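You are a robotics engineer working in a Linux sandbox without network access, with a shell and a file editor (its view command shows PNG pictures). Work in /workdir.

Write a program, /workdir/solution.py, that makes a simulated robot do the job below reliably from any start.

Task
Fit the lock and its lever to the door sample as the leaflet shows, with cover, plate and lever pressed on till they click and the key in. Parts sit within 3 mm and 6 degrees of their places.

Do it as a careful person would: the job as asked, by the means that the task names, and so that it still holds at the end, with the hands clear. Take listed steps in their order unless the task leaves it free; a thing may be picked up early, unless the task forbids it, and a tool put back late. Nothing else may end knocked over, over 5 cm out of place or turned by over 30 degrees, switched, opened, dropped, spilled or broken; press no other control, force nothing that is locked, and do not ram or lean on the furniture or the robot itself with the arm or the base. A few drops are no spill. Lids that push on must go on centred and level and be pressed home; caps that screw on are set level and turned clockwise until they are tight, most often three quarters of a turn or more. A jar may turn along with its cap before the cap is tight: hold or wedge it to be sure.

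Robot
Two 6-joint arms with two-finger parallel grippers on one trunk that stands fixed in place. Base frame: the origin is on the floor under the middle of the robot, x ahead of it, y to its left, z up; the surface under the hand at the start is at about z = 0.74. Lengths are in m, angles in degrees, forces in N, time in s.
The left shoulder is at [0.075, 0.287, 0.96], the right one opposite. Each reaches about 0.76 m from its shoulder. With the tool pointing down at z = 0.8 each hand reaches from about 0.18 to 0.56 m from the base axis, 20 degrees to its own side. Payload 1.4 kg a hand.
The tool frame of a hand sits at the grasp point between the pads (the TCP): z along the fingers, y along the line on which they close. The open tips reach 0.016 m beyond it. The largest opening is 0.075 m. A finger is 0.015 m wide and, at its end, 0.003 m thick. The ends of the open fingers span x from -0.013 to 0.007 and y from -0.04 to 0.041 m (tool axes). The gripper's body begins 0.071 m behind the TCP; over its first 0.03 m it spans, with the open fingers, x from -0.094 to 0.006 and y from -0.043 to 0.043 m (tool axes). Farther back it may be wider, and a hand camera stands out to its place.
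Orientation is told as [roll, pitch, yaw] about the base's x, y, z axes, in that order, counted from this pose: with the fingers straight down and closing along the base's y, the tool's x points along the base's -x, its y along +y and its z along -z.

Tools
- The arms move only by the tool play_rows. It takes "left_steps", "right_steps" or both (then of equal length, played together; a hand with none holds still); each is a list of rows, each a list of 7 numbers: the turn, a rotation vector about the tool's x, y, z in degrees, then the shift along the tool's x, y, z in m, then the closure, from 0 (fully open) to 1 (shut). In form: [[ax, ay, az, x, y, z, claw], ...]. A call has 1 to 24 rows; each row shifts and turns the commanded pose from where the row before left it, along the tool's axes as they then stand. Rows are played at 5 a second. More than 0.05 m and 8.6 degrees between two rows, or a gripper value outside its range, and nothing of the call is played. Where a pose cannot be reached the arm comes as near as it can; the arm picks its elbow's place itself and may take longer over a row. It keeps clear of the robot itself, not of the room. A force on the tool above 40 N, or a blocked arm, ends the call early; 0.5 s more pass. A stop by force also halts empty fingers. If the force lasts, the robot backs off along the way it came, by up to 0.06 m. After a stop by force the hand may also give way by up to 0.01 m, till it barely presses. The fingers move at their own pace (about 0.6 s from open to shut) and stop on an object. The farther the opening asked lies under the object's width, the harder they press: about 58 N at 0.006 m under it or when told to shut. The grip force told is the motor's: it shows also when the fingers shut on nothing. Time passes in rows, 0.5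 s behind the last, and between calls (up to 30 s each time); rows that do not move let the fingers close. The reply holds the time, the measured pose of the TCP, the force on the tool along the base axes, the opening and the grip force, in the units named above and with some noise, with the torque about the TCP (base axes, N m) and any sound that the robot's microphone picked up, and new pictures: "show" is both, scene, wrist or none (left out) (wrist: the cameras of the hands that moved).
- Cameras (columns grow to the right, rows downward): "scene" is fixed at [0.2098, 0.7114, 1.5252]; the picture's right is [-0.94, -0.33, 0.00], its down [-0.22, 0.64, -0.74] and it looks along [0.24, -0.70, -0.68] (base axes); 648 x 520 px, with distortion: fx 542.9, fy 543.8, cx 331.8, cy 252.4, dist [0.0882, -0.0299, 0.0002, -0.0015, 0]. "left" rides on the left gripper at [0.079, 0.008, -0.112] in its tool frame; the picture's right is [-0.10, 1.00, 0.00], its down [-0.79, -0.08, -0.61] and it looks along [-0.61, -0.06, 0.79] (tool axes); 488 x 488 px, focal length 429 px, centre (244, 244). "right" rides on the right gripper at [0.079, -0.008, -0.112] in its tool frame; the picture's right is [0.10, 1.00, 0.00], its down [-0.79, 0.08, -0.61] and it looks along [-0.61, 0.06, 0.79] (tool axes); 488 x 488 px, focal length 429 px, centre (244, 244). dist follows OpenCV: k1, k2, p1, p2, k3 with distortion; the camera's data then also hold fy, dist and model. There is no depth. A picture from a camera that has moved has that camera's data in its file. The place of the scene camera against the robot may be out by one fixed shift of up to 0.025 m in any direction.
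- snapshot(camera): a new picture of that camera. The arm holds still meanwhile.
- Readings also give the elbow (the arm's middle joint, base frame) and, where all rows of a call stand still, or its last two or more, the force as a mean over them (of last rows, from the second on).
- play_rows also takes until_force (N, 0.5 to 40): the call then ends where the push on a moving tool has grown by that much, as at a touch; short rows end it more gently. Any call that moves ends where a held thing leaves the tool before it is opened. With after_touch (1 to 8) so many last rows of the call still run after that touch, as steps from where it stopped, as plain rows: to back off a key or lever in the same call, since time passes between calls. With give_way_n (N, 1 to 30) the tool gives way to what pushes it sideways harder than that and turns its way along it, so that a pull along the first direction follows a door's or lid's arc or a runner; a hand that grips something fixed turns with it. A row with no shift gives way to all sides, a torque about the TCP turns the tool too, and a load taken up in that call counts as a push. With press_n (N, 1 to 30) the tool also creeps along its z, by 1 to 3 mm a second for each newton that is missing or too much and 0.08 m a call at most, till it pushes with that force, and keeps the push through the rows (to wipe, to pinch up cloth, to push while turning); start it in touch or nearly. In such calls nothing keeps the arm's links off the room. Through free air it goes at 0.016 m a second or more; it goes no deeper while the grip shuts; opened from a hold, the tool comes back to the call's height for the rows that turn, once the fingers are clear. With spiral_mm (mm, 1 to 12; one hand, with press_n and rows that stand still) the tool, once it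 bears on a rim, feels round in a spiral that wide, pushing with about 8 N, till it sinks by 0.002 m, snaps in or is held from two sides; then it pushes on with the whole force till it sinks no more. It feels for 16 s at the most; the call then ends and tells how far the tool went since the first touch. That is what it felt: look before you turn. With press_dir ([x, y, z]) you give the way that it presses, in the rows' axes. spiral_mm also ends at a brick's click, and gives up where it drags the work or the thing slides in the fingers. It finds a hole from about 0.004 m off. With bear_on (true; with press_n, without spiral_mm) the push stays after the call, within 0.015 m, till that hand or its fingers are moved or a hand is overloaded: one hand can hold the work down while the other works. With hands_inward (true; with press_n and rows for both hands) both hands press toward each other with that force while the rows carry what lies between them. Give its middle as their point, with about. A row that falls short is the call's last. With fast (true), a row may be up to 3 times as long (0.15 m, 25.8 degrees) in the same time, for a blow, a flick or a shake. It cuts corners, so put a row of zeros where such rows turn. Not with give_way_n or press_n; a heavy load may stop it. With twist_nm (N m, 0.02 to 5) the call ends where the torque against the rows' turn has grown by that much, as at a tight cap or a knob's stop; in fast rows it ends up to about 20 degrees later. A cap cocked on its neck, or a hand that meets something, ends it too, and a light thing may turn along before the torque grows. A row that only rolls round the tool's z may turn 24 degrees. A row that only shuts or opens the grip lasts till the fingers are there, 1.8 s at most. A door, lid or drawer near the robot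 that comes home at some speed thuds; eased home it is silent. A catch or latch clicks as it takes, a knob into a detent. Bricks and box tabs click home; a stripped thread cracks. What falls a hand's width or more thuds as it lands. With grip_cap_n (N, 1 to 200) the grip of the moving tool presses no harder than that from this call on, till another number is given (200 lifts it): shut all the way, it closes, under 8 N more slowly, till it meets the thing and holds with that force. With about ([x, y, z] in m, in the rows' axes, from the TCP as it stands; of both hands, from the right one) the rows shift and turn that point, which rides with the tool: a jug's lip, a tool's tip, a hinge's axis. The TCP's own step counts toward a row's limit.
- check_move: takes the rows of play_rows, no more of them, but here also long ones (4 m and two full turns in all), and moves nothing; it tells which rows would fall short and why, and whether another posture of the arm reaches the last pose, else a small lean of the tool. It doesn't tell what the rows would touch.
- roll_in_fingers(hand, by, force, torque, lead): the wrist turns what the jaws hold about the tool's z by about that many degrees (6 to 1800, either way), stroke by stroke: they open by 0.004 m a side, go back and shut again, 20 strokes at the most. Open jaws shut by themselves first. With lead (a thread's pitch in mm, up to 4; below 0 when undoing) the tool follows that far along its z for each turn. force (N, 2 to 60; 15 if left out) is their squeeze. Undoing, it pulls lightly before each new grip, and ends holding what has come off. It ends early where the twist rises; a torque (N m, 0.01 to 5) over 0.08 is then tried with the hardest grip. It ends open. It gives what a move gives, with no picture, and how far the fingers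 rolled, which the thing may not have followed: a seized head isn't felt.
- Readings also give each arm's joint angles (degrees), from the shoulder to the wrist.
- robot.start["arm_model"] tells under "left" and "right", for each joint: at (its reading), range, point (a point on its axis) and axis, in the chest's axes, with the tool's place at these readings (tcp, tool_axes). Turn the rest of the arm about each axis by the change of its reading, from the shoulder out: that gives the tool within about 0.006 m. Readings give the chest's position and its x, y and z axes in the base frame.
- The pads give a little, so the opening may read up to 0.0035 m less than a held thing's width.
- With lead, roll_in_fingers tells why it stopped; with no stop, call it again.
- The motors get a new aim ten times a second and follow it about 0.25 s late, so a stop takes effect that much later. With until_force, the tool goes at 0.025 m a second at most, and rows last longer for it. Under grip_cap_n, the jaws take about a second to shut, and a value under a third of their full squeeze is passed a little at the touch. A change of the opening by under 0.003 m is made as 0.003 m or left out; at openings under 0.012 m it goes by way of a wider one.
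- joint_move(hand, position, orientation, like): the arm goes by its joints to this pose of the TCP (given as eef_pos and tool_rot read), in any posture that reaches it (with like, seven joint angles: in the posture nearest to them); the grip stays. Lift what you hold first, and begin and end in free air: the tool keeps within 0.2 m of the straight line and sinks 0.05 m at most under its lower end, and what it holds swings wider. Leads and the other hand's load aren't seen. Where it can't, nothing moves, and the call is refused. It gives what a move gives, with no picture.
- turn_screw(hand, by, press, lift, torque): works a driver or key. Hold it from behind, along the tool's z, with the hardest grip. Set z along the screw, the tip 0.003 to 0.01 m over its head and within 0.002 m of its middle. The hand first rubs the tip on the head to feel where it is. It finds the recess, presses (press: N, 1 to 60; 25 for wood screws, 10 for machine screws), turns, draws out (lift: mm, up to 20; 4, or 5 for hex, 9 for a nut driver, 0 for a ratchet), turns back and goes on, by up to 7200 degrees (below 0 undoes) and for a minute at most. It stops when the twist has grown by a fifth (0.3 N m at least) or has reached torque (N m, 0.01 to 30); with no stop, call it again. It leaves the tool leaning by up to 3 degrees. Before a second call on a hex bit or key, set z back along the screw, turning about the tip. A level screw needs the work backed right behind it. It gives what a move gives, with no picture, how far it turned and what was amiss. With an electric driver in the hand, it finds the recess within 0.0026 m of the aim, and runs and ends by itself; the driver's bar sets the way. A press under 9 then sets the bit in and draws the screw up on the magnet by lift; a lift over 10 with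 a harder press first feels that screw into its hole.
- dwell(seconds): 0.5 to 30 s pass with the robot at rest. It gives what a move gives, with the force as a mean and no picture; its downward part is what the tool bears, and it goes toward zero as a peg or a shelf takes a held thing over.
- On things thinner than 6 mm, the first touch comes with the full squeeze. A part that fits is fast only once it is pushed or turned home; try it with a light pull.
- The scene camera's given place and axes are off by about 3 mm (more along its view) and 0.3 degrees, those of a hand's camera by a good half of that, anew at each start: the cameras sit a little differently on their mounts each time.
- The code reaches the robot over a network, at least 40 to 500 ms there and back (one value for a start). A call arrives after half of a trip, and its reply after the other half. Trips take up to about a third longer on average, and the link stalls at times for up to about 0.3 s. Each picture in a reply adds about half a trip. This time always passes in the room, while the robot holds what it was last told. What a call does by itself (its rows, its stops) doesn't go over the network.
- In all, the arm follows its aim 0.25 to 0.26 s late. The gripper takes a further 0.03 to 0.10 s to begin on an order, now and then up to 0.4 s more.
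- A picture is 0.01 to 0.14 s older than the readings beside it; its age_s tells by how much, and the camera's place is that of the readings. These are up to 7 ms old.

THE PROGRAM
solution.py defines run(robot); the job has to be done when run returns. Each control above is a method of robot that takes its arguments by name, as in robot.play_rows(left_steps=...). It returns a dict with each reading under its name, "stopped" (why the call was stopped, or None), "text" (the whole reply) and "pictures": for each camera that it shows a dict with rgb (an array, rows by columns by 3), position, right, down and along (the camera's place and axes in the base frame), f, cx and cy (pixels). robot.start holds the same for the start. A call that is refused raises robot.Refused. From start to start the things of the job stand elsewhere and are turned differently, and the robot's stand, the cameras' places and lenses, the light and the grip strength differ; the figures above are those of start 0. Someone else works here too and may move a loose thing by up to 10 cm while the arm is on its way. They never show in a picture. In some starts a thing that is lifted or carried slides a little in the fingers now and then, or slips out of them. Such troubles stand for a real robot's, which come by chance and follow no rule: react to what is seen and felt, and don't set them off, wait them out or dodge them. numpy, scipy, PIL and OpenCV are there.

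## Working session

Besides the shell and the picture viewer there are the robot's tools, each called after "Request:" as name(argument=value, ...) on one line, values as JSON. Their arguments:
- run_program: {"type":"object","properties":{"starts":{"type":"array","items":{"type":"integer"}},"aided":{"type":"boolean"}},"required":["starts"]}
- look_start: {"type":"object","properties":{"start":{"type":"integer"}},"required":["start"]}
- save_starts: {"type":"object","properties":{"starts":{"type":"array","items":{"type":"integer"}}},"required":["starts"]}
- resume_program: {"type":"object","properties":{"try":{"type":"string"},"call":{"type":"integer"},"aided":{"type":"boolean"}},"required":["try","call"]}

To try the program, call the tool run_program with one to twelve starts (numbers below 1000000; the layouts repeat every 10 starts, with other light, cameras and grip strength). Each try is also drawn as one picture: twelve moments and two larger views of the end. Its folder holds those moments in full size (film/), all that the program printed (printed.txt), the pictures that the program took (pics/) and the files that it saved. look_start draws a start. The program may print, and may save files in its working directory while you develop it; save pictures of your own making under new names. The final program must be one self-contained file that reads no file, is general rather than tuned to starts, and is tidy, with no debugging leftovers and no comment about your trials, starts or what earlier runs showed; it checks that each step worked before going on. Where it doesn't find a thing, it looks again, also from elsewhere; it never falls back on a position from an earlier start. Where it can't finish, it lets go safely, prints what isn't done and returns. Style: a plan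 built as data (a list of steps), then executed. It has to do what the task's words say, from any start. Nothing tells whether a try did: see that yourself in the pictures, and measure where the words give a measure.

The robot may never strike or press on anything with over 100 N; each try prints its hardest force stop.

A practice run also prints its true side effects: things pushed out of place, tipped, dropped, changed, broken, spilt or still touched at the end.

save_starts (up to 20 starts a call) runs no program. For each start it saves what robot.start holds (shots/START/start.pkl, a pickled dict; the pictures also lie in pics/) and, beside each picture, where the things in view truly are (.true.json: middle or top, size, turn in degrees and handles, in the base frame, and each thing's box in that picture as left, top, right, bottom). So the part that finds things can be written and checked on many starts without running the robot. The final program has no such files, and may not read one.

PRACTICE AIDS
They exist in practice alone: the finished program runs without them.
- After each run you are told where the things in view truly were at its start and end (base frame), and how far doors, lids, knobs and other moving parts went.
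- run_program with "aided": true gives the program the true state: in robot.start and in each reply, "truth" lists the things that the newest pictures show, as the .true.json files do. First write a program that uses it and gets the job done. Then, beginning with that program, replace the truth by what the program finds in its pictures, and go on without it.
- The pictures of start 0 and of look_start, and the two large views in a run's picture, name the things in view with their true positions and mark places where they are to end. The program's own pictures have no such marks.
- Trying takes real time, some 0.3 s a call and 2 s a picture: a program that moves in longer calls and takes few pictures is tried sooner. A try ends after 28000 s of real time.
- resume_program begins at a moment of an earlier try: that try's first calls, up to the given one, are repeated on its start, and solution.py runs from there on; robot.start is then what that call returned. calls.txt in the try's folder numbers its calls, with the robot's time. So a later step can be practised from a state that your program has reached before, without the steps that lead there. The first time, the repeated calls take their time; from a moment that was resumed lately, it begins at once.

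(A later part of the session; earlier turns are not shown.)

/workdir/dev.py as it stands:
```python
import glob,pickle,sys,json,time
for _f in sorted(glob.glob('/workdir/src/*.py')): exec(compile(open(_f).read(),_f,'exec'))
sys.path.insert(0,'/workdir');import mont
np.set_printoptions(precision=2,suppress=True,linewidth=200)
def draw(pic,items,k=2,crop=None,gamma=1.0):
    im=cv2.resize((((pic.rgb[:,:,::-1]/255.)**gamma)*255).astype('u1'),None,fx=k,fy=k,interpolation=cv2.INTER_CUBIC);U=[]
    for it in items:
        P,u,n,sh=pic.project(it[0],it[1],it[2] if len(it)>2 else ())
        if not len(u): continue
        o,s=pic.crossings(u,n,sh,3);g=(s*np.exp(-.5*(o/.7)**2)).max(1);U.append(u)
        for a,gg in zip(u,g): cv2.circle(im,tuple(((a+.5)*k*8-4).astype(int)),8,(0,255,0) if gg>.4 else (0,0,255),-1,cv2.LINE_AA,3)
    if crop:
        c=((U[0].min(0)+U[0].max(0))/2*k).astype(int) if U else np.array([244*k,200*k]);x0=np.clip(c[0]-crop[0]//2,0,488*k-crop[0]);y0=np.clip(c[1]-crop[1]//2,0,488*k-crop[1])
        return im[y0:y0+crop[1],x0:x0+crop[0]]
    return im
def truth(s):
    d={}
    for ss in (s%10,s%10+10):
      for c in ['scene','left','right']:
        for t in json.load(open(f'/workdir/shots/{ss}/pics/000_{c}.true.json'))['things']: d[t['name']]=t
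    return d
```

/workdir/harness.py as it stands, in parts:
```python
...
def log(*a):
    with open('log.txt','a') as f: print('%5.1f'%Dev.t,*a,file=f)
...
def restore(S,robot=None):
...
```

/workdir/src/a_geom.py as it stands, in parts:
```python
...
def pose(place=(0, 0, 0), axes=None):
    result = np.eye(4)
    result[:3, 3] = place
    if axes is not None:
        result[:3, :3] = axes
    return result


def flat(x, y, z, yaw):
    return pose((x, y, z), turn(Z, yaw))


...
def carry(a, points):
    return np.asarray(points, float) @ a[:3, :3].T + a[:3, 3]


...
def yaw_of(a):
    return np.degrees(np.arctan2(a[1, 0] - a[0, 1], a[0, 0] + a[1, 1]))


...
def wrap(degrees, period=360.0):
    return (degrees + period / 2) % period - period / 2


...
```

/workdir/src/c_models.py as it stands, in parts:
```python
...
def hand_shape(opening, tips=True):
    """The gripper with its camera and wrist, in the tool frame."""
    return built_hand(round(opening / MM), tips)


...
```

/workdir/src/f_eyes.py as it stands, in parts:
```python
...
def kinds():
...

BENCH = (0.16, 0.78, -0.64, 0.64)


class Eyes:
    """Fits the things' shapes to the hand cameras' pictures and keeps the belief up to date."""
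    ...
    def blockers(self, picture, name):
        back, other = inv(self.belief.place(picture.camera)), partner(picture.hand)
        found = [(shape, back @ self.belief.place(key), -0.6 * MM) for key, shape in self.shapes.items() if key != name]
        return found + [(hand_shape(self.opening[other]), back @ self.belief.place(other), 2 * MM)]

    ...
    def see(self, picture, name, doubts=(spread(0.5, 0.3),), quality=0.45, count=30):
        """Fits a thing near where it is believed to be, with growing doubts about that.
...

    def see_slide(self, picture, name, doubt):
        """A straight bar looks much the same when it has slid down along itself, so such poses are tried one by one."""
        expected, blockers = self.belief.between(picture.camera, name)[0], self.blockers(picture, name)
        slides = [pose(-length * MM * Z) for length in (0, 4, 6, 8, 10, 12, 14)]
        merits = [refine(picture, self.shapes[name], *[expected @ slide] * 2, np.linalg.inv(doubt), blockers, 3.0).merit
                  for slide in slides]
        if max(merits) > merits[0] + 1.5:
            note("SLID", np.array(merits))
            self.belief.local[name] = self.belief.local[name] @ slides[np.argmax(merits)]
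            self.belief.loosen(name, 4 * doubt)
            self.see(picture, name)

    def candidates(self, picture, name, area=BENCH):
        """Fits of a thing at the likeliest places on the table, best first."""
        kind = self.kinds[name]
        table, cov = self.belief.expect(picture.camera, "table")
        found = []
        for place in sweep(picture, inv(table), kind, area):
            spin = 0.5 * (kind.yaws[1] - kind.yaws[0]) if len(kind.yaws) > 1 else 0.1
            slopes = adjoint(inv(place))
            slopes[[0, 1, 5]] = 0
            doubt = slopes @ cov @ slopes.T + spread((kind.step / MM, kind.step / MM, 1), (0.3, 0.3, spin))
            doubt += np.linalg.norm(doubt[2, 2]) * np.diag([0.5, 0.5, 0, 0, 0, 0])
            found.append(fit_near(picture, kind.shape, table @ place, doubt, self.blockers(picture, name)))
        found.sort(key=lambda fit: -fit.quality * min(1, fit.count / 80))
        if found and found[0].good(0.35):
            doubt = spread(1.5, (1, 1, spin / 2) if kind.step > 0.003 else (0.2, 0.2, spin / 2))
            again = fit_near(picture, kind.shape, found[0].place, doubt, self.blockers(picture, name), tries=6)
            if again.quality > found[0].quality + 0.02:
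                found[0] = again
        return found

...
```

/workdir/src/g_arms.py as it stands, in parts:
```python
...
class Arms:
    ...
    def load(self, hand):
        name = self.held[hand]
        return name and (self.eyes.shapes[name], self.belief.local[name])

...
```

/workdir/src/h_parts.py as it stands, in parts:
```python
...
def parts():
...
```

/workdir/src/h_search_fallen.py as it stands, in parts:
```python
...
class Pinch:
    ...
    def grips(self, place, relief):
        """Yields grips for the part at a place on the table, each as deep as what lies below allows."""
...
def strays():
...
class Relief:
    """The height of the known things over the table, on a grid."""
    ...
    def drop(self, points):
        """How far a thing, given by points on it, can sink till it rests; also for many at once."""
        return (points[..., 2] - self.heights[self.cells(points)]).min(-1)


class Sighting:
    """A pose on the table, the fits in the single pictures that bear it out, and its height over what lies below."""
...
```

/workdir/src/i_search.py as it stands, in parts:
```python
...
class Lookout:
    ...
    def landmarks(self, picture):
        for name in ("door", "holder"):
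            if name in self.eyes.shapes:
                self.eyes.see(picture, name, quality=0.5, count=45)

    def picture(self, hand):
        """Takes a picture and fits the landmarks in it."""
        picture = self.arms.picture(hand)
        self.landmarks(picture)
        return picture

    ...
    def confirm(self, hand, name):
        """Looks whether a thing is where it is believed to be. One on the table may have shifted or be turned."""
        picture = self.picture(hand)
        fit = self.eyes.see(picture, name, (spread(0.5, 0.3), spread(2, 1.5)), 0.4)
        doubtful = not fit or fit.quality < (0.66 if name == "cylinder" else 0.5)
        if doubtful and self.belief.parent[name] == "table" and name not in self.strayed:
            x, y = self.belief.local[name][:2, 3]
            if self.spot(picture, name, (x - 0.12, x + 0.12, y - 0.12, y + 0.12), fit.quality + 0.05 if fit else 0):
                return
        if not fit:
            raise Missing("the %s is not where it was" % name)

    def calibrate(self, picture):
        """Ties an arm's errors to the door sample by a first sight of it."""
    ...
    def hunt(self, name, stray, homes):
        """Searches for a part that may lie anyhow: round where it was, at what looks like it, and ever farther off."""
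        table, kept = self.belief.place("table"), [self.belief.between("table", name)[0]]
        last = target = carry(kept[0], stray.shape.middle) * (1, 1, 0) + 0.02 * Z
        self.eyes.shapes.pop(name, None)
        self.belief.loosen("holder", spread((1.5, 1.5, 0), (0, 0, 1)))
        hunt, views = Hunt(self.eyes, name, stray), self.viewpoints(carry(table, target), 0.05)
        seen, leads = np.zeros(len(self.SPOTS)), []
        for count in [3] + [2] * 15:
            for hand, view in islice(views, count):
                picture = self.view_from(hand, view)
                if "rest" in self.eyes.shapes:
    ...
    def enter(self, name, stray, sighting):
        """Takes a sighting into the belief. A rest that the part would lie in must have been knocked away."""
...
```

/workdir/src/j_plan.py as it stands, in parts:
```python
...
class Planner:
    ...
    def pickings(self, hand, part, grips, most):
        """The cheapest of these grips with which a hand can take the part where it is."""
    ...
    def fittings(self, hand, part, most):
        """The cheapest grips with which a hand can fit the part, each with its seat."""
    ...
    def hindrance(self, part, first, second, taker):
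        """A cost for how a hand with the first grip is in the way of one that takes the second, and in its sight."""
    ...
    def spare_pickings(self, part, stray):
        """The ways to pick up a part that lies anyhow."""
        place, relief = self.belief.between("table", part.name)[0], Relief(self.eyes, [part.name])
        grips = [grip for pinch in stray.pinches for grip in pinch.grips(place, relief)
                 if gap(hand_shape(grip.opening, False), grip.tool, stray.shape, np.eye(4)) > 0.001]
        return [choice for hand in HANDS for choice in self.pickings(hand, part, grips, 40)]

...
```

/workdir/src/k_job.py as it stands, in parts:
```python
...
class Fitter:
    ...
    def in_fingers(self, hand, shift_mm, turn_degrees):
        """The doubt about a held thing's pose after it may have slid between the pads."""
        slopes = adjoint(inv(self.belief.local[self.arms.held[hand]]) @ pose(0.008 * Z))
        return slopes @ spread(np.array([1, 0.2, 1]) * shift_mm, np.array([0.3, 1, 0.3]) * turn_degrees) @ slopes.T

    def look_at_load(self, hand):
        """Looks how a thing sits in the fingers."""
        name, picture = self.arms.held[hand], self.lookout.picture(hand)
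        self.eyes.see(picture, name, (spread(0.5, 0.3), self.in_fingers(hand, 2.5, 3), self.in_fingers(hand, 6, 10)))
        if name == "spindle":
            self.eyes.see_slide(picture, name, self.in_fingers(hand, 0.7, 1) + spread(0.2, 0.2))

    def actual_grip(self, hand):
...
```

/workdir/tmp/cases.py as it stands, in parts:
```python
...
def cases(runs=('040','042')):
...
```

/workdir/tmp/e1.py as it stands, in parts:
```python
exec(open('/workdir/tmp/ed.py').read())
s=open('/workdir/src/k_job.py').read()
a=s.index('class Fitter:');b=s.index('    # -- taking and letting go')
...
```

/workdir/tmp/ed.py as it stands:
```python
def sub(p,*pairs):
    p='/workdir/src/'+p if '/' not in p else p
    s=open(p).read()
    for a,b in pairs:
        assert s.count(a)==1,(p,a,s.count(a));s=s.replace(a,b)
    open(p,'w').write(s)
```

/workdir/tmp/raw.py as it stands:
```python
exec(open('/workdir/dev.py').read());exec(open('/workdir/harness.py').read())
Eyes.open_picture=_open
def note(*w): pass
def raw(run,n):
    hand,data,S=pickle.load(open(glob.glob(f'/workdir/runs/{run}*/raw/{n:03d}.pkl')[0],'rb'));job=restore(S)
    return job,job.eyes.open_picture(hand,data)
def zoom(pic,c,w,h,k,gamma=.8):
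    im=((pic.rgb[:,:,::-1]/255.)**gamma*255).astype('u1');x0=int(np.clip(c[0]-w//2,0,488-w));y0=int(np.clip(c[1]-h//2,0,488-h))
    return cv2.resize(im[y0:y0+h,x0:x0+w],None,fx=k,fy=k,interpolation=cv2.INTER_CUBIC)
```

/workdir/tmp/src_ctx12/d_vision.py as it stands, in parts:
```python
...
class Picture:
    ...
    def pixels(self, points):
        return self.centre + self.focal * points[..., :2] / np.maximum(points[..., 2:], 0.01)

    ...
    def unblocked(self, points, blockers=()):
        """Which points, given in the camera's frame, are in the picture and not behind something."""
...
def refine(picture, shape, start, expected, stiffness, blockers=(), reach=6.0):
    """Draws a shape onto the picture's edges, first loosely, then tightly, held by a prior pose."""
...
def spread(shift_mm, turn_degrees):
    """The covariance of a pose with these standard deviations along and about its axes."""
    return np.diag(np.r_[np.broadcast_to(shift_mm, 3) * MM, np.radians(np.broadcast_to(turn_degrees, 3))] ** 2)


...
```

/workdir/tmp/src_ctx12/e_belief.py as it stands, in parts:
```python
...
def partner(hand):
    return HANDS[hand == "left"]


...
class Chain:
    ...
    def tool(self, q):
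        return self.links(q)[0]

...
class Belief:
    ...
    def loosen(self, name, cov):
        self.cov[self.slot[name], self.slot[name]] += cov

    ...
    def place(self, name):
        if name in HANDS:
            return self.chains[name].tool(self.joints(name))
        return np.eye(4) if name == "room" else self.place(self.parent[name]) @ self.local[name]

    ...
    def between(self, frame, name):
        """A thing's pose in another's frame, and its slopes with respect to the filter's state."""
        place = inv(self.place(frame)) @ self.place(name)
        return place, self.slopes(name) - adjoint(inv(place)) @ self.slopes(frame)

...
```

View /workdir/tmp/m.png

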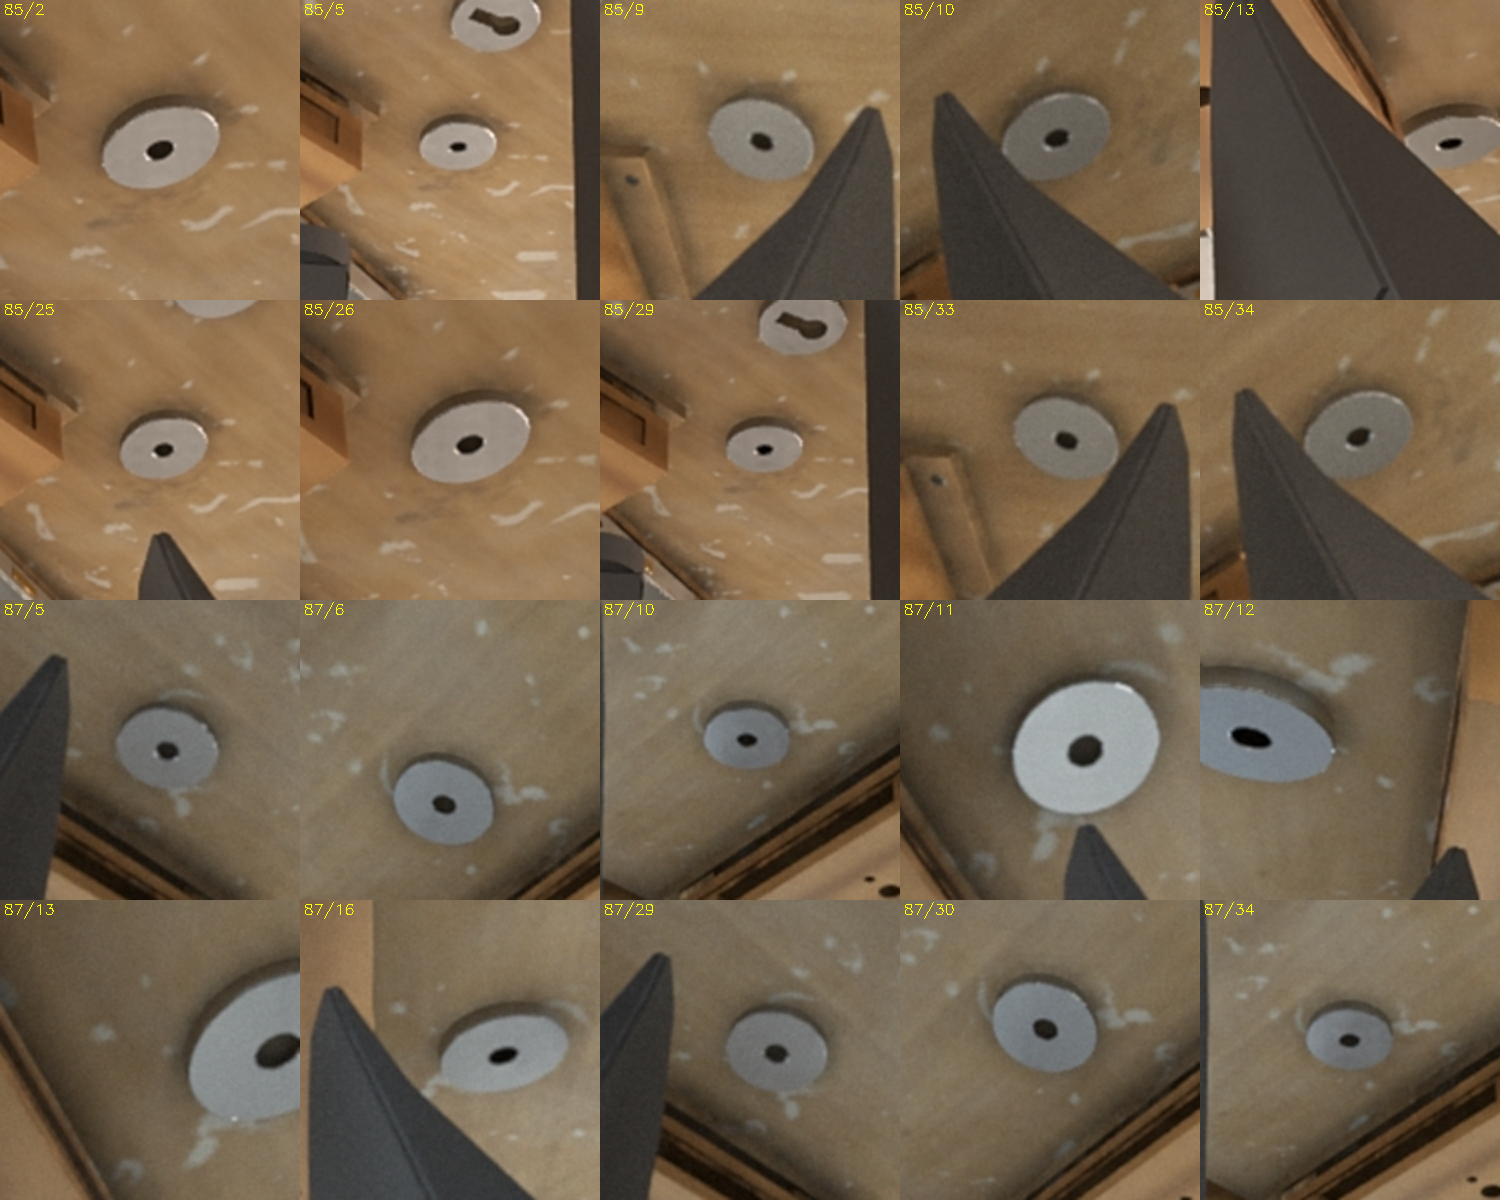

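```bash
cd /workdir && cat > tmp/cands.py <<'E'
exec(open('/workdir/tmp/raw.py').read())
import json,re
NM={'lock':'mortise lock','cylinder':'lock cylinder','plate':'keyhole plate','cover':'rose cover','holder':'fittings holder'}
T={}
for f in glob.glob('shots/*/pics/*.true.json'):
    for t in json.load(open(f))['things']:
        if 'centre' in t: T[int(f.split('/')[1])%10,t['name']]=t['centre'][:2]
out=[]
runs=sorted(d for d in glob.glob('runs/04[024]_start*')+glob.glob('runs/051_start*'))[int(sys.argv[1])::2]
for d in runs:
    st=int(d.split('start')[1]);L=open(d+'/log.txt').read().split(' survey')[0]
    N=max(int(m) for m in re.findall(r'pic (\d+)',L))
    for n in range(1,min(N,24)+1):
        job,p=raw(d[5:]+'/',n);E=job.eyes;B=job.belief
        job.lookout.arms.robot=None
        if p.hand in job.lookout.calibrated: job.lookout.landmarks(p)
        else: job.lookout.calibrate(p)
        if p.hand not in job.lookout.calibrated: continue
        for name in NM:
            bl=[(s,pl,0.008) for s,pl,_ in E.blockers(p,name)]
            for f in E.candidates(p,name):
                if f.quality<0.45 or f.count<50: continue
                w=B.place(p.camera)@f.place;m=carry(w,E.kinds[name].shape.middle)
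                out.append(dict(run=d[5:],n=n,hand=p.hand,name=name,q=f.quality,c=f.count,h=f.holes,xy=m[:2],z=w[2,3],yaw=yaw_of(w),err=np.linalg.norm(m[:2]-T[st%10,NM[name]]),free=bool(p.unblocked(f.place[None,:3,3],bl)[0]),holder='holder' in E.shapes,d=f.place[2,3]))
    pickle.dump(out,open('tmp/cands%s.pkl'%sys.argv[1],'wb'))
print('done',len(out))
E
(OMP_NUM_THREADS=1 python tmp/cands.py 0 > tmp/c0.txt 2>&1 &) ; (OMP_NUM_THREADS=1 python tmp/cands.py 1 > tmp/c1.txt 2>&1 &) ; awk '$1>300 && $1<410' runs/051_start86/log.txt | cut -c1-130; cat tmp/c0.txt
```

```text
302.6   pic 38 r door 0.83/122/0.94 s2 [-0.7  0.4 -0.2  0.  -0.1  0.1]
302.6   pic 38 r rest 0.84/127 s137 [-13.7   7.2  -0.2  -0.    0.    1.7]
302.6 HUNT rose [369.7  -0.1   9.3] [ 0.  0. 10.] merit 155 q 0.82 clear 3 afloat 0.7 proof 1.0 None
310.9 CALL 154 dwell {'seconds': 0.5} F [-0.5, -1.2, -0.6] 
310.9 CHECKPOINT 154 found rose
310.9 TAKE rose right 12.734480023260366 [-5.5 -1.5 -8.2] 0.05
314.0   pic 39 r door 0.80/91 s1 [-0.8  0.5 -0.3 -0.   0.1  0.1]
314.0   pic 39 r rose 0.84/130 s1 [ 0.1 -0.1  1.1 -0.  -0.1  1. ]
315.9   pic 40 r rose 0.82/132 s2 [ 1.  -0.3  0.8  0.  -0.2 -0.5]
319.0   settle [-3.7 -0.3 -4.3] [-0.  -0.3 -0.1]
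320.0   settle [1.  0.2 1. ] [-0.   0.  -0.1]
320.0   pic 41 r rose 0.82/134 s4 [ 0.7  0.3 -0.9  0.  -0.1 -0.8]
320.0   settle [0.8 0.1 1. ] [-0.3  0.1 -0.6]
321.7 closed 48.800000000000004 50.0 [ 0.8  0.   1.  -0.3  0.1 -0.6]
323.4   pic 42 r rose 0.81/112 s0 [ 0.1 -0.1  0.5 -0.   0.1  0.4]
323.4 in hand [ 1.  -0.1  1.5 -0.1  0.2 -0.3] -0.10228810651429017
324.8 CALL 166 dwell {'seconds': 0.5} F [-0.8, -0.7, -1.1] 
324.8 CHECKPOINT 166 held rose
328.6   pic 43 r door 0.68/84/0.62 s2 [-1.2 -0.4 -0.3 -0.1  0.2 -0.1]
328.6   pic 43 r rose 0.77/111 s0 [ 0.1 -0.  -0.  -0.1 -0.   0.2]
328.6   settle [-4.1  0.9 -8.8] [-0.3  0.3 -0.4]
330.1   settle [ 0.5  1.1 -0.4] [-0.2  0.1  0. ]
330.1   pic 44 r door 0.71/87/0.63 s1 [ 0.2 -0.   0.1  0.  -0.1 -0. ]
330.1   pic 44 r rose 0.78/111 s0 [ 0.1 -0.   0.  -0.   0.   0. ]
330.1   settle [-1.8  0.8 -3.5] [-0.3  0.2  0. ]
331.5   settle [-0.9  0.9 -1.1] [-0.3  0.1  0.1]
331.5   pic 45 r door 0.67/89/0.61 s1 [ 0.1 -0.   0.2  0.  -0.1 -0.1]
331.5   pic 45 r rose 0.78/111 s0 [ 0.1 -0.   0.   0.   0.   0. ]
331.5   settle [-6.6  0.9 -9.4] [-0.3  0.1  0. ]
333.1   settle [1.3 0.1 1.6] [-0.1  0.   0. ]
334.1   settle [ 1.6 -0.   1.6] [-0.1  0.1  0. ]
336.6   off [ 0.8 -0.4 36.8] [-0.  -0.2 -0.2]
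337.9   off [-4.4 -2.1 27.7] [-0.8  1.1  0.2]
340.1   off [-2.6 -1.2 10.8] [-0.4  0.5 -0.2]
342.1   off [ 2.   1.7 11.2] [ 0.5 -0.9 -0.1]
343.4   off [ 1.   1.  11.2] [ 0.  -0.5  0.3]
344.8   off [ 0.9  1.1 10.7] [ 0.3 -0.3 -0.2]
346.1   off [ 1.1  0.6 11.2] [ 0.1 -0.1 -0.4]
346.1   pic 46 r door 0.75/96/0.72 s2 [ 0.   0.5  0.7 -0.  -0.2  0.1]
346.1   pic 46 r rose 0.71/100 s1 [-0.1  0.  -0.   0.1 -0.1  0.1]
347.9   off [-0.5 -0.6 10.4] [-0.3  0.1  0.7]
349.3   off [ 1.9 -1.4 10.4] [-0.1 -0.6 -0.4]
350.7   off [-1.2  2.6 10.2] [ 0.2 -0.1 -1.4]
352.2   off [ 0.9  0.4 10.2] [-0.2 -0.3  1.5]
353.6   off [1.5 0.1 9.8] [ 0.  -0.6  1.3]
355.2   off [-1.5  0.8 11.3] [-0.1 -0.  -2.8]
356.6   off [ 2.3 -3.6 10. ] [-1.  -0.4 -0.1]
358.1   off [ 0.   2.8 10.1] [ 0.2 -0.4  3.1]
359.7   off [ 1.6 -2.8 10.8] [-0.2 -0.4 -2.7]
361.3   off [-0.1  2.2 11.1] [ 0.2 -0.2 -1.4]
362.8 AGAIN
368.6   pic 47 r door 0.67/84/0.62 s2 [-0.8 -0.2 -0.2 -0.1  0.2 -0.1]
368.6   pic 47 r rose 0.78/110 s2 [-0.   0.   0.   0.2 -0.4  0.9]
368.6   settle [-4.3 -1.5 -4.9] [-0.3  0.  -0.6]
370.2   settle [ 2.6 -0.3  0.8] [ 0.1  0.1 -0.1]
371.2   settle [0.9 0.  0.1] [ 0.1  0.1 -0.1]
371.2   pic 48 r door 0.68/90/0.60 s1 [-0.1  0.  -0.5  0.  -0.  -0. ]
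371.2   pic 48 r rose 0.80/110 s1 [ 0.1  0.   0.  -0.1 -0.1  0.3]
371.2   settle [-1.5 -0.  -3.1] [-0.1  0.  -0.2]
372.6   settle [-1.8  0.4 -0.4] [ 0.  -0.3  0.2]
373.6   settle [-0.3  0.  -0.2] [0.1 0.1 0.1]
373.6   pic 49 r door 0.68/91/0.59 s2 [ 0.5  0.1  0.5  0.  -0.2 -0. ]
373.6   pic 49 r rose 0.79/110 s0 [ 0.2  0.   0.1  0.  -0.   0. ]
373.6   settle [-5.7  0.1 -8. ] [0.1 0.2 0.1]
375.2   settle [-1.7  0.1 -0.7] [-0.  -0.2 -0.2]
376.1   settle [-1.   0.8 -0.3] [-0.2 -0.  -0. ]
377.7   off [ 0.1  0.8 36.5] [ 0.1 -0.1  0.2]
379.1   off [-4.  -2.  29.1] [-0.6  0.9 -0. ]
381.2   off [-1.1 -0.8 11.1] [-0.2  0.1 -0.2]
382.6   off [ 0.2 -0.  10.5] [-0.  -0.2 -0.2]
384.0   off [ 0.   1.  10.6] [ 0.2 -0.1  0.1]
385.3   off [ 1.  -0.3 10.9] [ 0.2 -0.  -0.4]
386.7   off [ 0.5  0.9 10.8] [ 0.3  0.  -0.7]
386.7   pic 50 r door 0.76/101/0.77 s3 [-0.5  0.6  0.4  0.1 -0.   0.2]
386.7   pic 50 r rose 0.71/99 s1 [-0.2 -0.  -0.1 -0.   0.1  0.3]
388.5   off [-0.3  2.3 10.4] [ 0.  -0.1  1.9]
389.9   off [ 0.6 -2.6 10.5] [-0.1 -0.1 -0.5]
391.4   off [-1.2  1.3 10.4] [ 0.1 -0.1 -3. ]
393.0   off [ 1.3 -2.6 10.5] [-0.4 -0.3  2.3]
394.4   off [ 0.1  1.1 10.2] [0.7 0.  2.5]
396.1   off [-1.3  1.4 11. ] [ 0.  -0.2 -5.1]
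397.7   off [ 2.5 -3.4 10.7] [-0.6 -0.5  0. ]
399.3   off [-0.8  3.2 10.8] [-0.1 -0.3  5.4]
401.0   off [ 0.5 -3.8 11. ] [-0.3  0.2 -4.5]
402.6   off [-0.   1.8  9.8] [ 0.1 -0.1 -2.3]
404.5 AGAIN
```

```bash
cd /workdir && cat > tmp/crop.py <<'E'
# crop.py run name n1 n2 ... : crops of debug pictures round a thing
exec(open('/workdir/tmp/raw.py').read())
run,name=sys.argv[1:3];ims=[];W=int(os.environ.get('W',300))
for n in map(int,sys.argv[3:]):
    job,p=raw(run,n);B=job.belief
    pl=B.between(p.camera,name)[0];sh=job.strays[name].shape if name in job.strays else job.eyes.shapes[name]
    c=p.pixels(carry(pl,[sh.middle]))[0]*2
    im=cv2.imread(glob.glob(f'runs/{run}*/dbg/{n:03d}.jpg')[0])
    x0,y0=np.clip(c-W//2,0,976-W).astype(int);im=cv2.resize(im[y0:y0+W,x0:x0+W],(360,360));cv2.putText(im,str(n),(3,14),0,.5,(0,255,255));ims.append(im)
k=min(4,len(ims));ims+=[ims[0]*0]*(-len(ims)%k)
cv2.imwrite('tmp/m.png',np.vstack([np.hstack(ims[i:i+k]) for i in range(0,len(ims),k)]))
E
W=420 python tmp/crop.py 051_start86 rose 36 37 38 39 40 41 42 46
```

```text
(no output)
```

View /workdir/tmp/m.png

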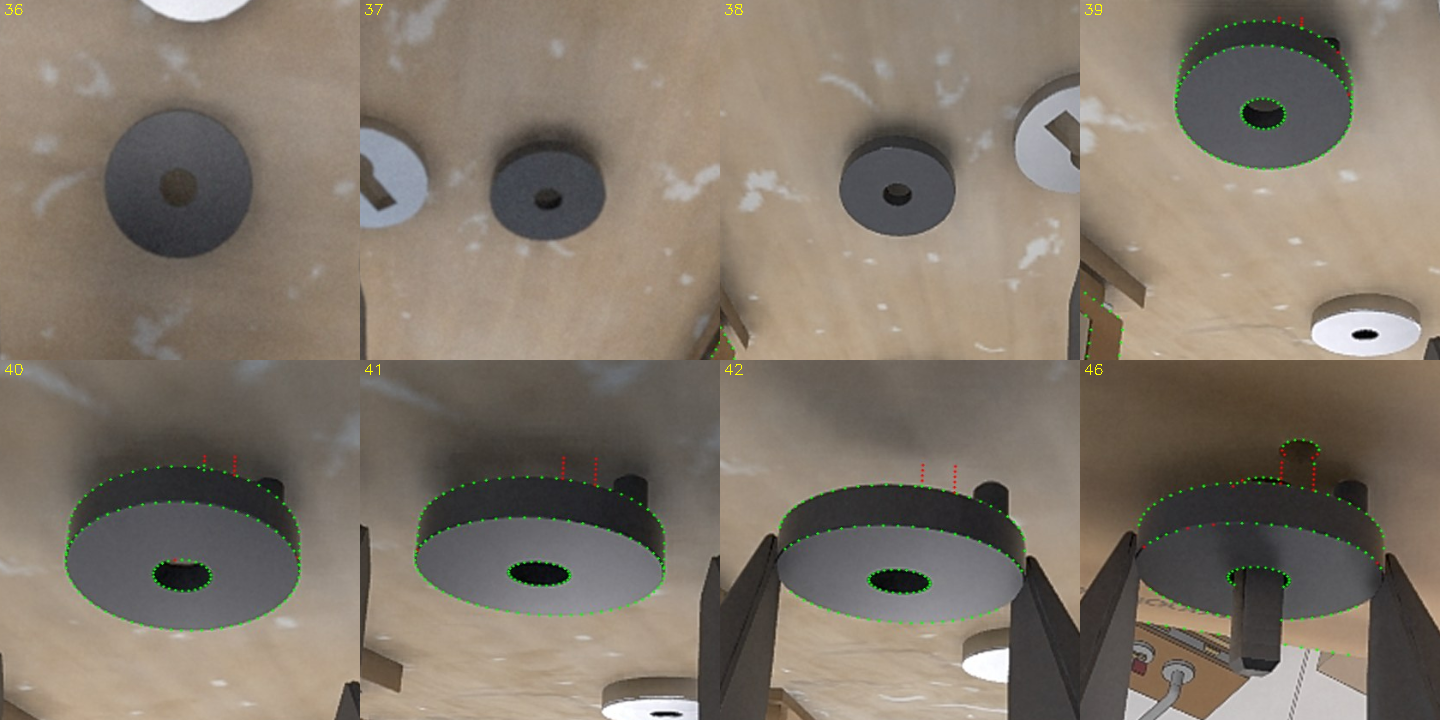

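```bash
cd /workdir && python - <<'E'
import sys;sys.path.insert(0,'tmp')
from ed import sub
s=open('src/f_eyes.py').read();i=s.index('    def see_slide');j=s.index('    def candidates')
s=s[:i]+'''    def see_lookalikes(self, picture, name):
        """Tries one by one the poses in which a thing looks much the same, and takes one that fits clearly better."""
        expected, blockers = self.belief.between(picture.camera, name)[0], self.blockers(picture, name)
        moves, doubt = LOOKALIKES[name], spread(0.6, (1, 1, 2))
        merits = [refine(picture, self.shapes[name], expected @ move, expected @ move, np.linalg.inv(doubt), blockers, 3.0).merit
                  for move in moves]
        if max(merits) > merits[0] + 2:
            note("LOOKALIKE", name, np.argmax(merits), max(merits) - merits[0])
            self.belief.local[name] = self.belief.local[name] @ moves[np.argmax(merits)]
            self.belief.loosen(name, 4 * doubt)
            self.see(picture, name)

'''+s[j:]
open('src/f_eyes.py','w').write(s)
sub('f_eyes.py',('''BENCH = (0.16, 0.78, -0.64, 0.64)
''','''BENCH = (0.16, 0.78, -0.64, 0.64)
LOOKALIKES = {"spindle": [pose(-slide * MM * Z) for slide in (0, 4, 6, 8, 10, 12, 14)],
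              "rose": [flat(0, 0, 0, wrap(spin, 180)) for spin in range(0, 180, 5)]}
'''))
sub('k_job.py',('''        if name == "spindle":
            self.eyes.see_slide(picture, name, self.in_fingers(hand, 0.7, 1) + spread(0.2, 0.2))
''','''        if name == "spindle" or name == "rose" and name in self.lookout.strayed:
            self.eyes.see_lookalikes(picture, name)
'''))
sub('i_search.py',('''        doubtful = not fit or''','''        if fit and name == "rose" and name in self.strayed:
            self.eyes.see_lookalikes(picture, name)
        doubtful = not fit or'''))
E
cat > tmp/t3.py <<'E'
exec(open('/workdir/tmp/raw.py').read())
import re
out=[]
def note(*w):
    if w and isinstance(w[0],str): out.append('%d:%d(%.1f)'%(n,w[2],w[3]))
name=sys.argv[1]
for d in sorted(sum((glob.glob('runs/%s*'%r) for r in sys.argv[2:]),[])):
    L=open(d+'/log.txt').read();out.clear();ns=sorted({int(m) for m in re.findall(r'pic (\d+) . '+name,L)})[:24];k=0
    for n in ns:
        job,p=raw(d[5:]+'/',n);E=job.eyes;h=p.hand
        if job.arms.held[h]!=name and not (name=='rose' and name in job.lookout.strayed): continue
        job.lookout.landmarks(p);k+=1
        E.see(p,name,(spread(.5,.3),job.in_fingers(h,2.5,3),job.in_fingers(h,6,10)) if job.arms.held[h] else (spread(.5,.3),spread(2,1.5)));E.see_lookalikes(p,name)
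    if k: print(d[5:],k,*out)
E
OMP_NUM_THREADS=1 python tmp/t3.py rose 051 044; echo;  OMP_NUM_THREADS=1 python tmp/t3.py spindle 051 044 047; cat tmp/c?.txt
```

```text
Traceback (most recent call last):
  File "/workdir/tmp/cands.py", line 14, in <module>
    job,p=raw(d[5:]+'/',n);E=job.eyes;B=job.belief
          ~~~^^^^^^^^^^^^^
  File "<string>", line 5, in raw
IndexError: list index out of range
Traceback (most recent call last):
  File "/workdir/tmp/cands.py", line 14, in <module>
    job,p=raw(d[5:]+'/',n);E=job.eyes;B=job.belief
          ~~~^^^^^^^^^^^^^
  File "<string>", line 5, in raw
IndexError: list index out of rangeTraceback (most recent call last):
  File "/workdir/tmp/t3.py", line 10, in <module>
    job,p=raw(d[5:]+'/',n);E=job.eyes;h=p.hand
          ~~~^^^^^^^^^^^^^
  File "<string>", line 5, in raw
IndexError: list index out of range
Traceback (most recent call last):
  File "/workdir/tmp/t3.py", line 10, in <module>
    job,p=raw(d[5:]+'/',n);E=job.eyes;h=p.hand
          ~~~^^^^^^^^^^^^^
  File "<string>", line 5, in raw
IndexError: list index out of range
```

```bash
cd /workdir && sed -i "s|d\[5:\]+'/'|d[5:]|" tmp/cands.py tmp/t3.py; (OMP_NUM_THREADS=1 python tmp/t3.py rose 051 044 > tmp/o1.txt 2>&1 &); OMP_NUM_THREADS=1 python tmp/t3.py spindle 051 044 047; sleep 5; echo; cat tmp/o1.txt; (OMP_NUM_THREADS=1 python tmp/cands.py 0 > tmp/c0.txt 2>&1 &) ; (OMP_NUM_THREADS=1 python tmp/cands.py 1 > tmp/c1.txt 2>&1 &) ; sleep 8; cat tmp/c?.txt
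```

```text
044_start43 19 29:5(5.7) 30:4(5.9) 31:5(2.5) 32:5(3.4) 33:2(2.2) 34:3(2.6) 35:3(4.7) 36:4(2.6) 37:4(2.7) 38:4(3.8)
044_start60 1
044_start61 4
044_start64 4
044_start74 4
044_start75 4
047_start43 10 30:5(4.9)
051_start84 4
051_start86 4
051_start87 9 63:6(7.9)
051_start88 4
051_start89 4
```

```bash
cd /workdir && sleep 20; cat tmp/o1.txt; awk '$1>514 && $1<600' runs/051_start87/log.txt | grep -v settle | cut -c1-130
```

```text
044_start61 9 47:4(2.1) 51:8(2.1) 52:5(2.1) 53:6(2.6) 54:2(3.7) 55:2(2.3) 57:1(2.8)
044_start64 4
044_start75 4
051_start84 4
051_start86 21 39:13(2.1) 41:26(3.0) 42:25(5.6) 43:26(5.7) 44:26(5.1) 45:26(5.0) 46:26(3.2) 47:18(4.1) 48:26(6.2) 49:26(5.2) 50:26(6.1) 51:26(6.5) 52:26(7.0) 53:26(7.0) 54:26(5.9) 55:26(5.2) 56:26(5.2) 57:26(5.0)
051_start87 4
051_start88 4
051_start89 21 74:9(2.0) 78:2(4.0) 79:2(4.8) 80:22(3.9) 81:2(3.0) 82:3(2.4) 83:3(2.5) 84:22(4.7) 85:22(6.4) 86:1(4.3) 88:23(5.2)
514.5   pic 59 l holder 0.79/40 s2 [ 2.3  0.1  1.1 -0.  -0.2 -0.6]
514.5 HUNT spindle [277.7  -3.4  48.3] [-0.   0.1 10. ] merit 126 q 0.77 clear 3 afloat 3.9 proof 1.0 None
518.9 CALL 207 dwell {'seconds': 0.5} F [0.3, 0.8, 0.9] 
518.9 CHECKPOINT 207 found spindle
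527.4 TAKE spindle right 12.106304549344685 [-0.  -5.  -8.7] 0.008
534.9   pic 60 r spindle 0.84/73 s3 [-0.6 -1.3  2.  -2.1 -0.1  0. ]
537.2   pic 61 r spindle 0.83/88 s3 [-0.4  0.6  1.7 -1.5 -0.1  0.1]
542.0   pic 62 r spindle 0.78/102 s1 [ 0.1  0.6  0.9 -0.1 -0.   0.2]
546.3 closed 7.3 8.0 [ 0.2  0.   1.  -0.2 -0.2 -0.2]
548.6   pic 63 r spindle 0.81/65 s0 [ 0.  -0.7 -0.7  0.4  0.  -0.2]
548.6 SLID [29.9 32.6 33.3 34.2 34.5 37.2 37.6]
548.6   pic 63 r spindle 0.89/77 s7 [-0.1  1.  -3.7 -1.3 -0.1 -0.1]
548.6 in hand [ -9.9   0.1 -13.8  -0.3   0.8  -0.4] 0.7953074916498654
550.6 CALL 225 dwell {'seconds': 0.5} F [0.4, 0.3, -0.6] 
550.6 CHECKPOINT 225 held spindle
558.7   pic 64 r door 0.60/59 s2 [-0.7 -2.  -1.  -0.2  0.2 -0.1]
558.7   pic 64 r spindle 0.83/77 s1 [ 0.1 -0.3 -0.4 -0.1 -0.  -0.2]
560.7   pic 65 r door 0.63/61 s3 [0.8 0.3 0.2 0.1 0.1 0. ]
560.7   pic 65 r spindle 0.83/77 s0 [ 0.  -0.4 -0.2  0.4 -0.  -0. ]
563.7   pic 66 r door 0.66/65/0.79 s3 [ 0.6  0.3 -0.1 -0.   0.2  0.1]
563.7   pic 66 r spindle 0.81/77 s0 [-0.  -0.1 -0.1  0.2 -0.  -0.1]
569.6   off [-0.2  0.3 54.3] [-0.  -0.1  0. ]
571.1   off [-2.4 -0.5 50.7] [-0.2  0.5 -0.1]
573.0   off [-2.5 -0.6 42.4] [-0.1  0.7 -0.1]
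575.4   off [ 9.3  3.7 41.5] [ 0.8 -1.6 -0.1]
575.4 AGAIN
580.6   pic 67 r door 0.61/55 s0 [-0.4 -0.1 -0.3 -0.1  0.1  0. ]
580.6   pic 67 r spindle 0.77/75 s12 [-0.1  0.9  0.7  5.5  1.5  0.2]
584.9   pic 68 r door 0.59/59 s1 [-0.3 -0.5  0.  -0.   0.2 -0. ]
584.9   pic 68 r spindle 0.84/72 s2 [ 0.1 -0.4 -0.2  1.8  0.2 -0. ]
586.7   pic 69 r door 0.58/57 s1 [-0.1 -0.2  0.4  0.1  0.   0. ]
586.7   pic 69 r spindle 0.86/69 s1 [ 0.1 -0.5 -0.2  0.9  0.1  0.1]
589.1   off [ 1.9  1.6 56.9] [ 0.5 -0.3 -0.1]
590.7   off [-2.3 -0.4 56. ] [-0.1  0.4 -0.1]
592.2   off [-1.9 -0.3 56.1] [-0.   0.3 -0. ]
593.7   off [-0.8  0.3 53. ] [ 0.1  0.2 -0.5]
595.9   off [-1.  -0.4 43.3] [-0.2  0.3 -0. ]
597.4   off [ 1.6  0.9 42.1] [ 0.  -0.2  0.1]
599.0   off [ 1.9  1.3 41.9] [ 0.1 -0.3  0.1]
```

```bash
cd /workdir && python - <<'E'
import sys;sys.path.insert(0,'tmp')
from ed import sub
sub('i_search.py',("        last = target = carry(kept[0],","        homes = [*homes, (\"table\", kept[0])]\n        last = target = carry(kept[0],"))
sub('f_eyes.py',("merits[0] + 2:","merits[0] + 2.5:"))
E
cat tmp/cases.py tmp/plan2.py; grep "found key" runs/051_start8[49]/log.txt
```

```text
exec(open('/workdir/tmp/raw.py').read())
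import re
def cases(runs=('040','042')):
    out=[]
    for r in runs:
        for d in sorted(glob.glob(f'/workdir/runs/{r}_start*')):
            cur=None
            for l in open(d+'/log.txt'):
                m=re.search(r'SLIP (\w+) \[(.*?)\]',l)
                if m: cur=dict(run=d.split('/')[-1],name=m[1],last=np.array(m[2].split(),float)*MM,ns=[]);out.append(cur)
                m=re.search(r'(?:view \w+|at once) (\d+)',l)
                if m and cur: cur['ns'].append(int(m[1]))
    return [c for c in out if c['ns']]+[dict(run='044_start60',name='spindle',last=np.array([.54,-.24,.02]),ns=[40,41,42]),dict(run='044_start46',name='lock',last=np.array([.36,-.07,.02]),ns=[34,35,36])]
exec(open('/workdir/tmp/cases.py').read())
C=cases()
def lean(T): return np.degrees(np.arccos(-T[2,2]))
for i in map(int,sys.argv[1:]):
    c=C[i];job,p=raw(c['run'],c['ns'][-1]);name=c['name'];part=job.parts[name];stray=job.strays[name]
    P=pickle.load(open('/workdir/tmp/%s%d.pkl'%('true' if i==15 else 'found',i),'rb'))
    job.eyes.shapes.pop(name,None)
    afl=min((Relief(job.eyes,w).drop(carry(P,stray.shape.cloud)) for w in ((),Hunt.LIGHT)),key=abs)
    job.lookout.enter(name,stray,Sighting(P,afloat=afl));pl=job.planner;place=job.belief.place(name);t=time.time()
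    ch=pl.choose(part,place);head='%d %s %s up%s '%(i,name,(carry(P,stray.shape.middle)*1000).round(),P[2,:3].round(1))
    if ch: print(head,'DIRECT',ch.hand,'%.1f'%ch.cost,'%.0fs'%(time.time()-t));continue
    d=name in pl.loose() and pl.detour(part)
    if d: print(head,'DETOUR',d.hand,'%.1f'%d.cost,'%.0fs'%(time.time()-t));continue
    F=pl.spare_pickings(part,stray);t1=time.time();R=pl.relay(part,F)
    if not R: print(head,'NONE',len(F),'%.0f+%.0fs'%(t1-t,time.time()-t1));continue
    a,b=R;print(head,len(F),'RELAY',a.hand[0],'%.1f'%a.cost,'w%.0f'%(a.grip.width*1e3),'lean %.0f'%lean(place@a.grip.tool),'touch'*a.grip.touch,'meet',(carry(a.goal,stray.shape.middle)*1000).round(),'z',(a.goal@a.grip.tool)[:3,2].round(1),(a.goal@b.grip.tool)[:3,2].round(1),'%.0f+%.0fs'%(t1-t,time.time()-t1),flush=True)
runs/051_start84/log.txt:719.9 CHECKPOINT 344 found key
runs/051_start89/log.txt:1213.3 CHECKPOINT 530 found key
```

```bash
cd /workdir && cat > tmp/t4.py <<'E'
exec(open('/workdir/tmp/cases.py').read())
C=cases();ims=[]
def show(job,name,tag):
    B=job.belief;stray=job.strays[name];P=B.between('table',name)[0]
    near={k:round(gap(stray.shape,B.place(name),s,B.place(k))/MM) for k,s in job.eyes.shapes.items() if k!=name}
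    print(tag,name,(carry(P,stray.shape.middle)*1000).round(),'up',P[2,:3].round(2),{k:v for k,v in near.items() if v<30},len(job.planner.spare_pickings(job.parts[name],stray)))
def crop(job,p,name,tag):
    c=p.pixels(carry(job.belief.between(p.camera,name)[0],[job.strays[name].shape.middle]))[0];w=300 if name=='lock' else 200
    im=cv2.resize(zoom(p,c,w,w,1,.8),(300,300));cv2.putText(im,tag,(3,14),0,.5,(0,255,255));ims.append(im)
for i in (6,15,17):
    c=C[i];job,p=raw(c['run'],c['ns'][-1]);name=c['name'];stray=job.strays[name]
    P=pickle.load(open('/workdir/tmp/%s%d.pkl'%('true' if i==15 else 'found',i),'rb'))
    job.eyes.shapes.pop(name,None);job.lookout.enter(name,stray,Sighting(P));show(job,name,str(i));crop(job,p,name,str(i))
for f in ('051_start84/ck_344','051_start89/ck_530'):
    S=pickle.load(open('runs/%s.pkl'%f,'rb'));job=restore(S);show(job,'key',f);j2,p=raw(f[:11],S['n']);j2.belief.put('key','table',job.belief.local['key'],spread(1,1));crop(j2,p,'key',f)
cv2.imwrite('tmp/m.png',np.hstack(ims))
E
python tmp/t4.py; cat tmp/c?.txt
```

```text
6 cylinder [ 700. -546.    8.] up [-0.99  0.16  0.  ] {} 0
15 lock [714. 233.  35.] up [ 0.5  -0.05  0.86] {'rest': 9} 0
17 cylinder [ 586. -256.    7.] up [ 0.98  0.19 -0.01] {'door': 24, 'stand': 8} 0
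051_start84/ck_344 key [ 359. -413.   33.] up [-1.    0.02  0.  ] {'holder': 0} 23
051_start89/ck_530 key [ 621. -372.    4.] up [-1.    0.   -0.02] {} 8
```

View /workdir/tmp/m.png

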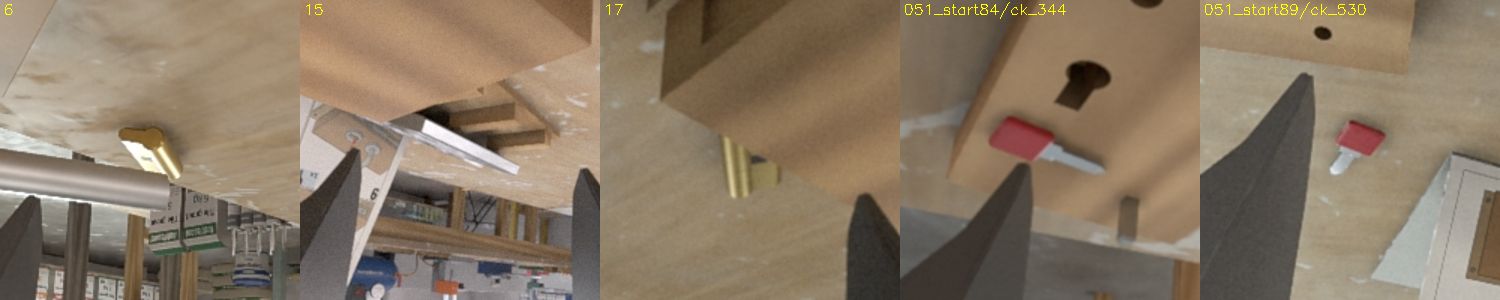

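```bash
cd /workdir && cat > tmp/t5.py <<'E'
exec(open('/workdir/tmp/raw.py').read())
for f in ('051_start84/ck_344','051_start89/ck_530'):
    S=pickle.load(open('runs/%s.pkl'%f,'rb'));job=restore(S);P=job.planner;part=job.parts['key'];st=job.strays['key']
    place,relief=job.belief.between("table",'key')[0],Relief(job.eyes,['key'])
    print(f,relief.drop(carry(place,st.shape.cloud))/MM,carry(place,np.array([(0,0,-14),(0,0,-27),(0,0,-41),(0,0,-56)])*MM)[:,2]/MM)
    for pinch in st.pinches:
        g=list(pinch.grips(place,relief));g2=[x for x in g if gap(hand_shape(x.opening,False),x.tool,st.shape,np.eye(4))>.001]
        print(pinch.middle,len(g),len(g2),[(h,len(P.pickings(h,part,g2,40))) for h in HANDS])
    F=P.spare_pickings(part,st)
    for h in {c.hand for c in F}:
        sec=P.fittings(partner(h),part,45);print(h,len(sec),sorted({(round(s.grip.width/MM),round(np.degrees(np.arccos(-s.grip.tool[2,2])))) for s in sec}))
        for c in F:
            if c.hand==h and c.grip.width<.02: print('  ',round(c.grip.width/MM),c.grip.tool[:3,2].round(2),c.grip.tool[:3,0].round(1),sum(P.hindrance(part,c.grip,s.grip,s.hand)<np.inf for s in sec))
E
python tmp/t5.py;  cat tmp/c?.txt
```

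```text
051_start84/ck_344 -3.122502256758253e-14 [33.48 33.43 33.39 33.33]
[  0.   0. -14.] 18 18 [('left', 0), ('right', 8)]
[  0.   0. -27.] 18 18 [('left', 0), ('right', 8)]
[  0.   0. -41.] 17 17 [('left', 0), ('right', 7)]
right 1 [(25, 55)]
   14 [0.99 0.   0.17] [-0.2  0.   1. ] 0
   14 [ 0.98  0.   -0.18] [0.2 0.  1. ] 0
   14 [ 1.  0. -0.] [0. 0. 1.] 0
   9 [ 0.98  0.   -0.18] [0.2 0.  1. ] 0
   14 [ 0.94  0.   -0.35] [0.3 0.  0.9] 0
   9 [ 0.94  0.   -0.35] [0.3 0.  0.9] 0
   9 [ 0.86  0.   -0.5 ] [0.5 0.  0.9] 0
   14 [ 0.86  0.   -0.5 ] [0.5 0.  0.9] 0
   9 [ 1.  0. -0.] [0. 0. 1.] 0
   9 [ 0.76  0.   -0.65] [0.6 0.  0.8] 0
   14 [ 0.76  0.   -0.65] [0.6 0.  0.8] 0
   9 [ 0.64  0.   -0.77] [0.8 0.  0.6] 0
   14 [ 0.64  0.   -0.77] [0.8 0.  0.6] 0
   9 [0.99 0.   0.17] [-0.2  0.   1. ] 0
   14 [0.94 0.   0.34] [-0.3  0.   0.9] 0
051_start89/ck_530 -9.974659986866641e-14 [3.16 3.48 3.82 4.19]
[  0.   0. -14.] 17 17 [('left', 0), ('right', 3)]
[  0.   0. -27.] 17 17 [('left', 0), ('right', 3)]
[  0.   0. -41.] 16 16 [('left', 0), ('right', 2)]
right 2 [(25, 50), (25, 55)]
   9 [ 0.88  0.   -0.48] [0.5 0.  0.9] 0
   14 [ 0.88  0.   -0.48] [0.5 0.  0.9] 0
   9 [ 0.78  0.   -0.62] [0.6 0.  0.8] 0
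   14 [ 0.78  0.   -0.62] [0.6 0.  0.8] 0
   14 [ 0.66  0.   -0.75] [0.7 0.  0.7] 0
```

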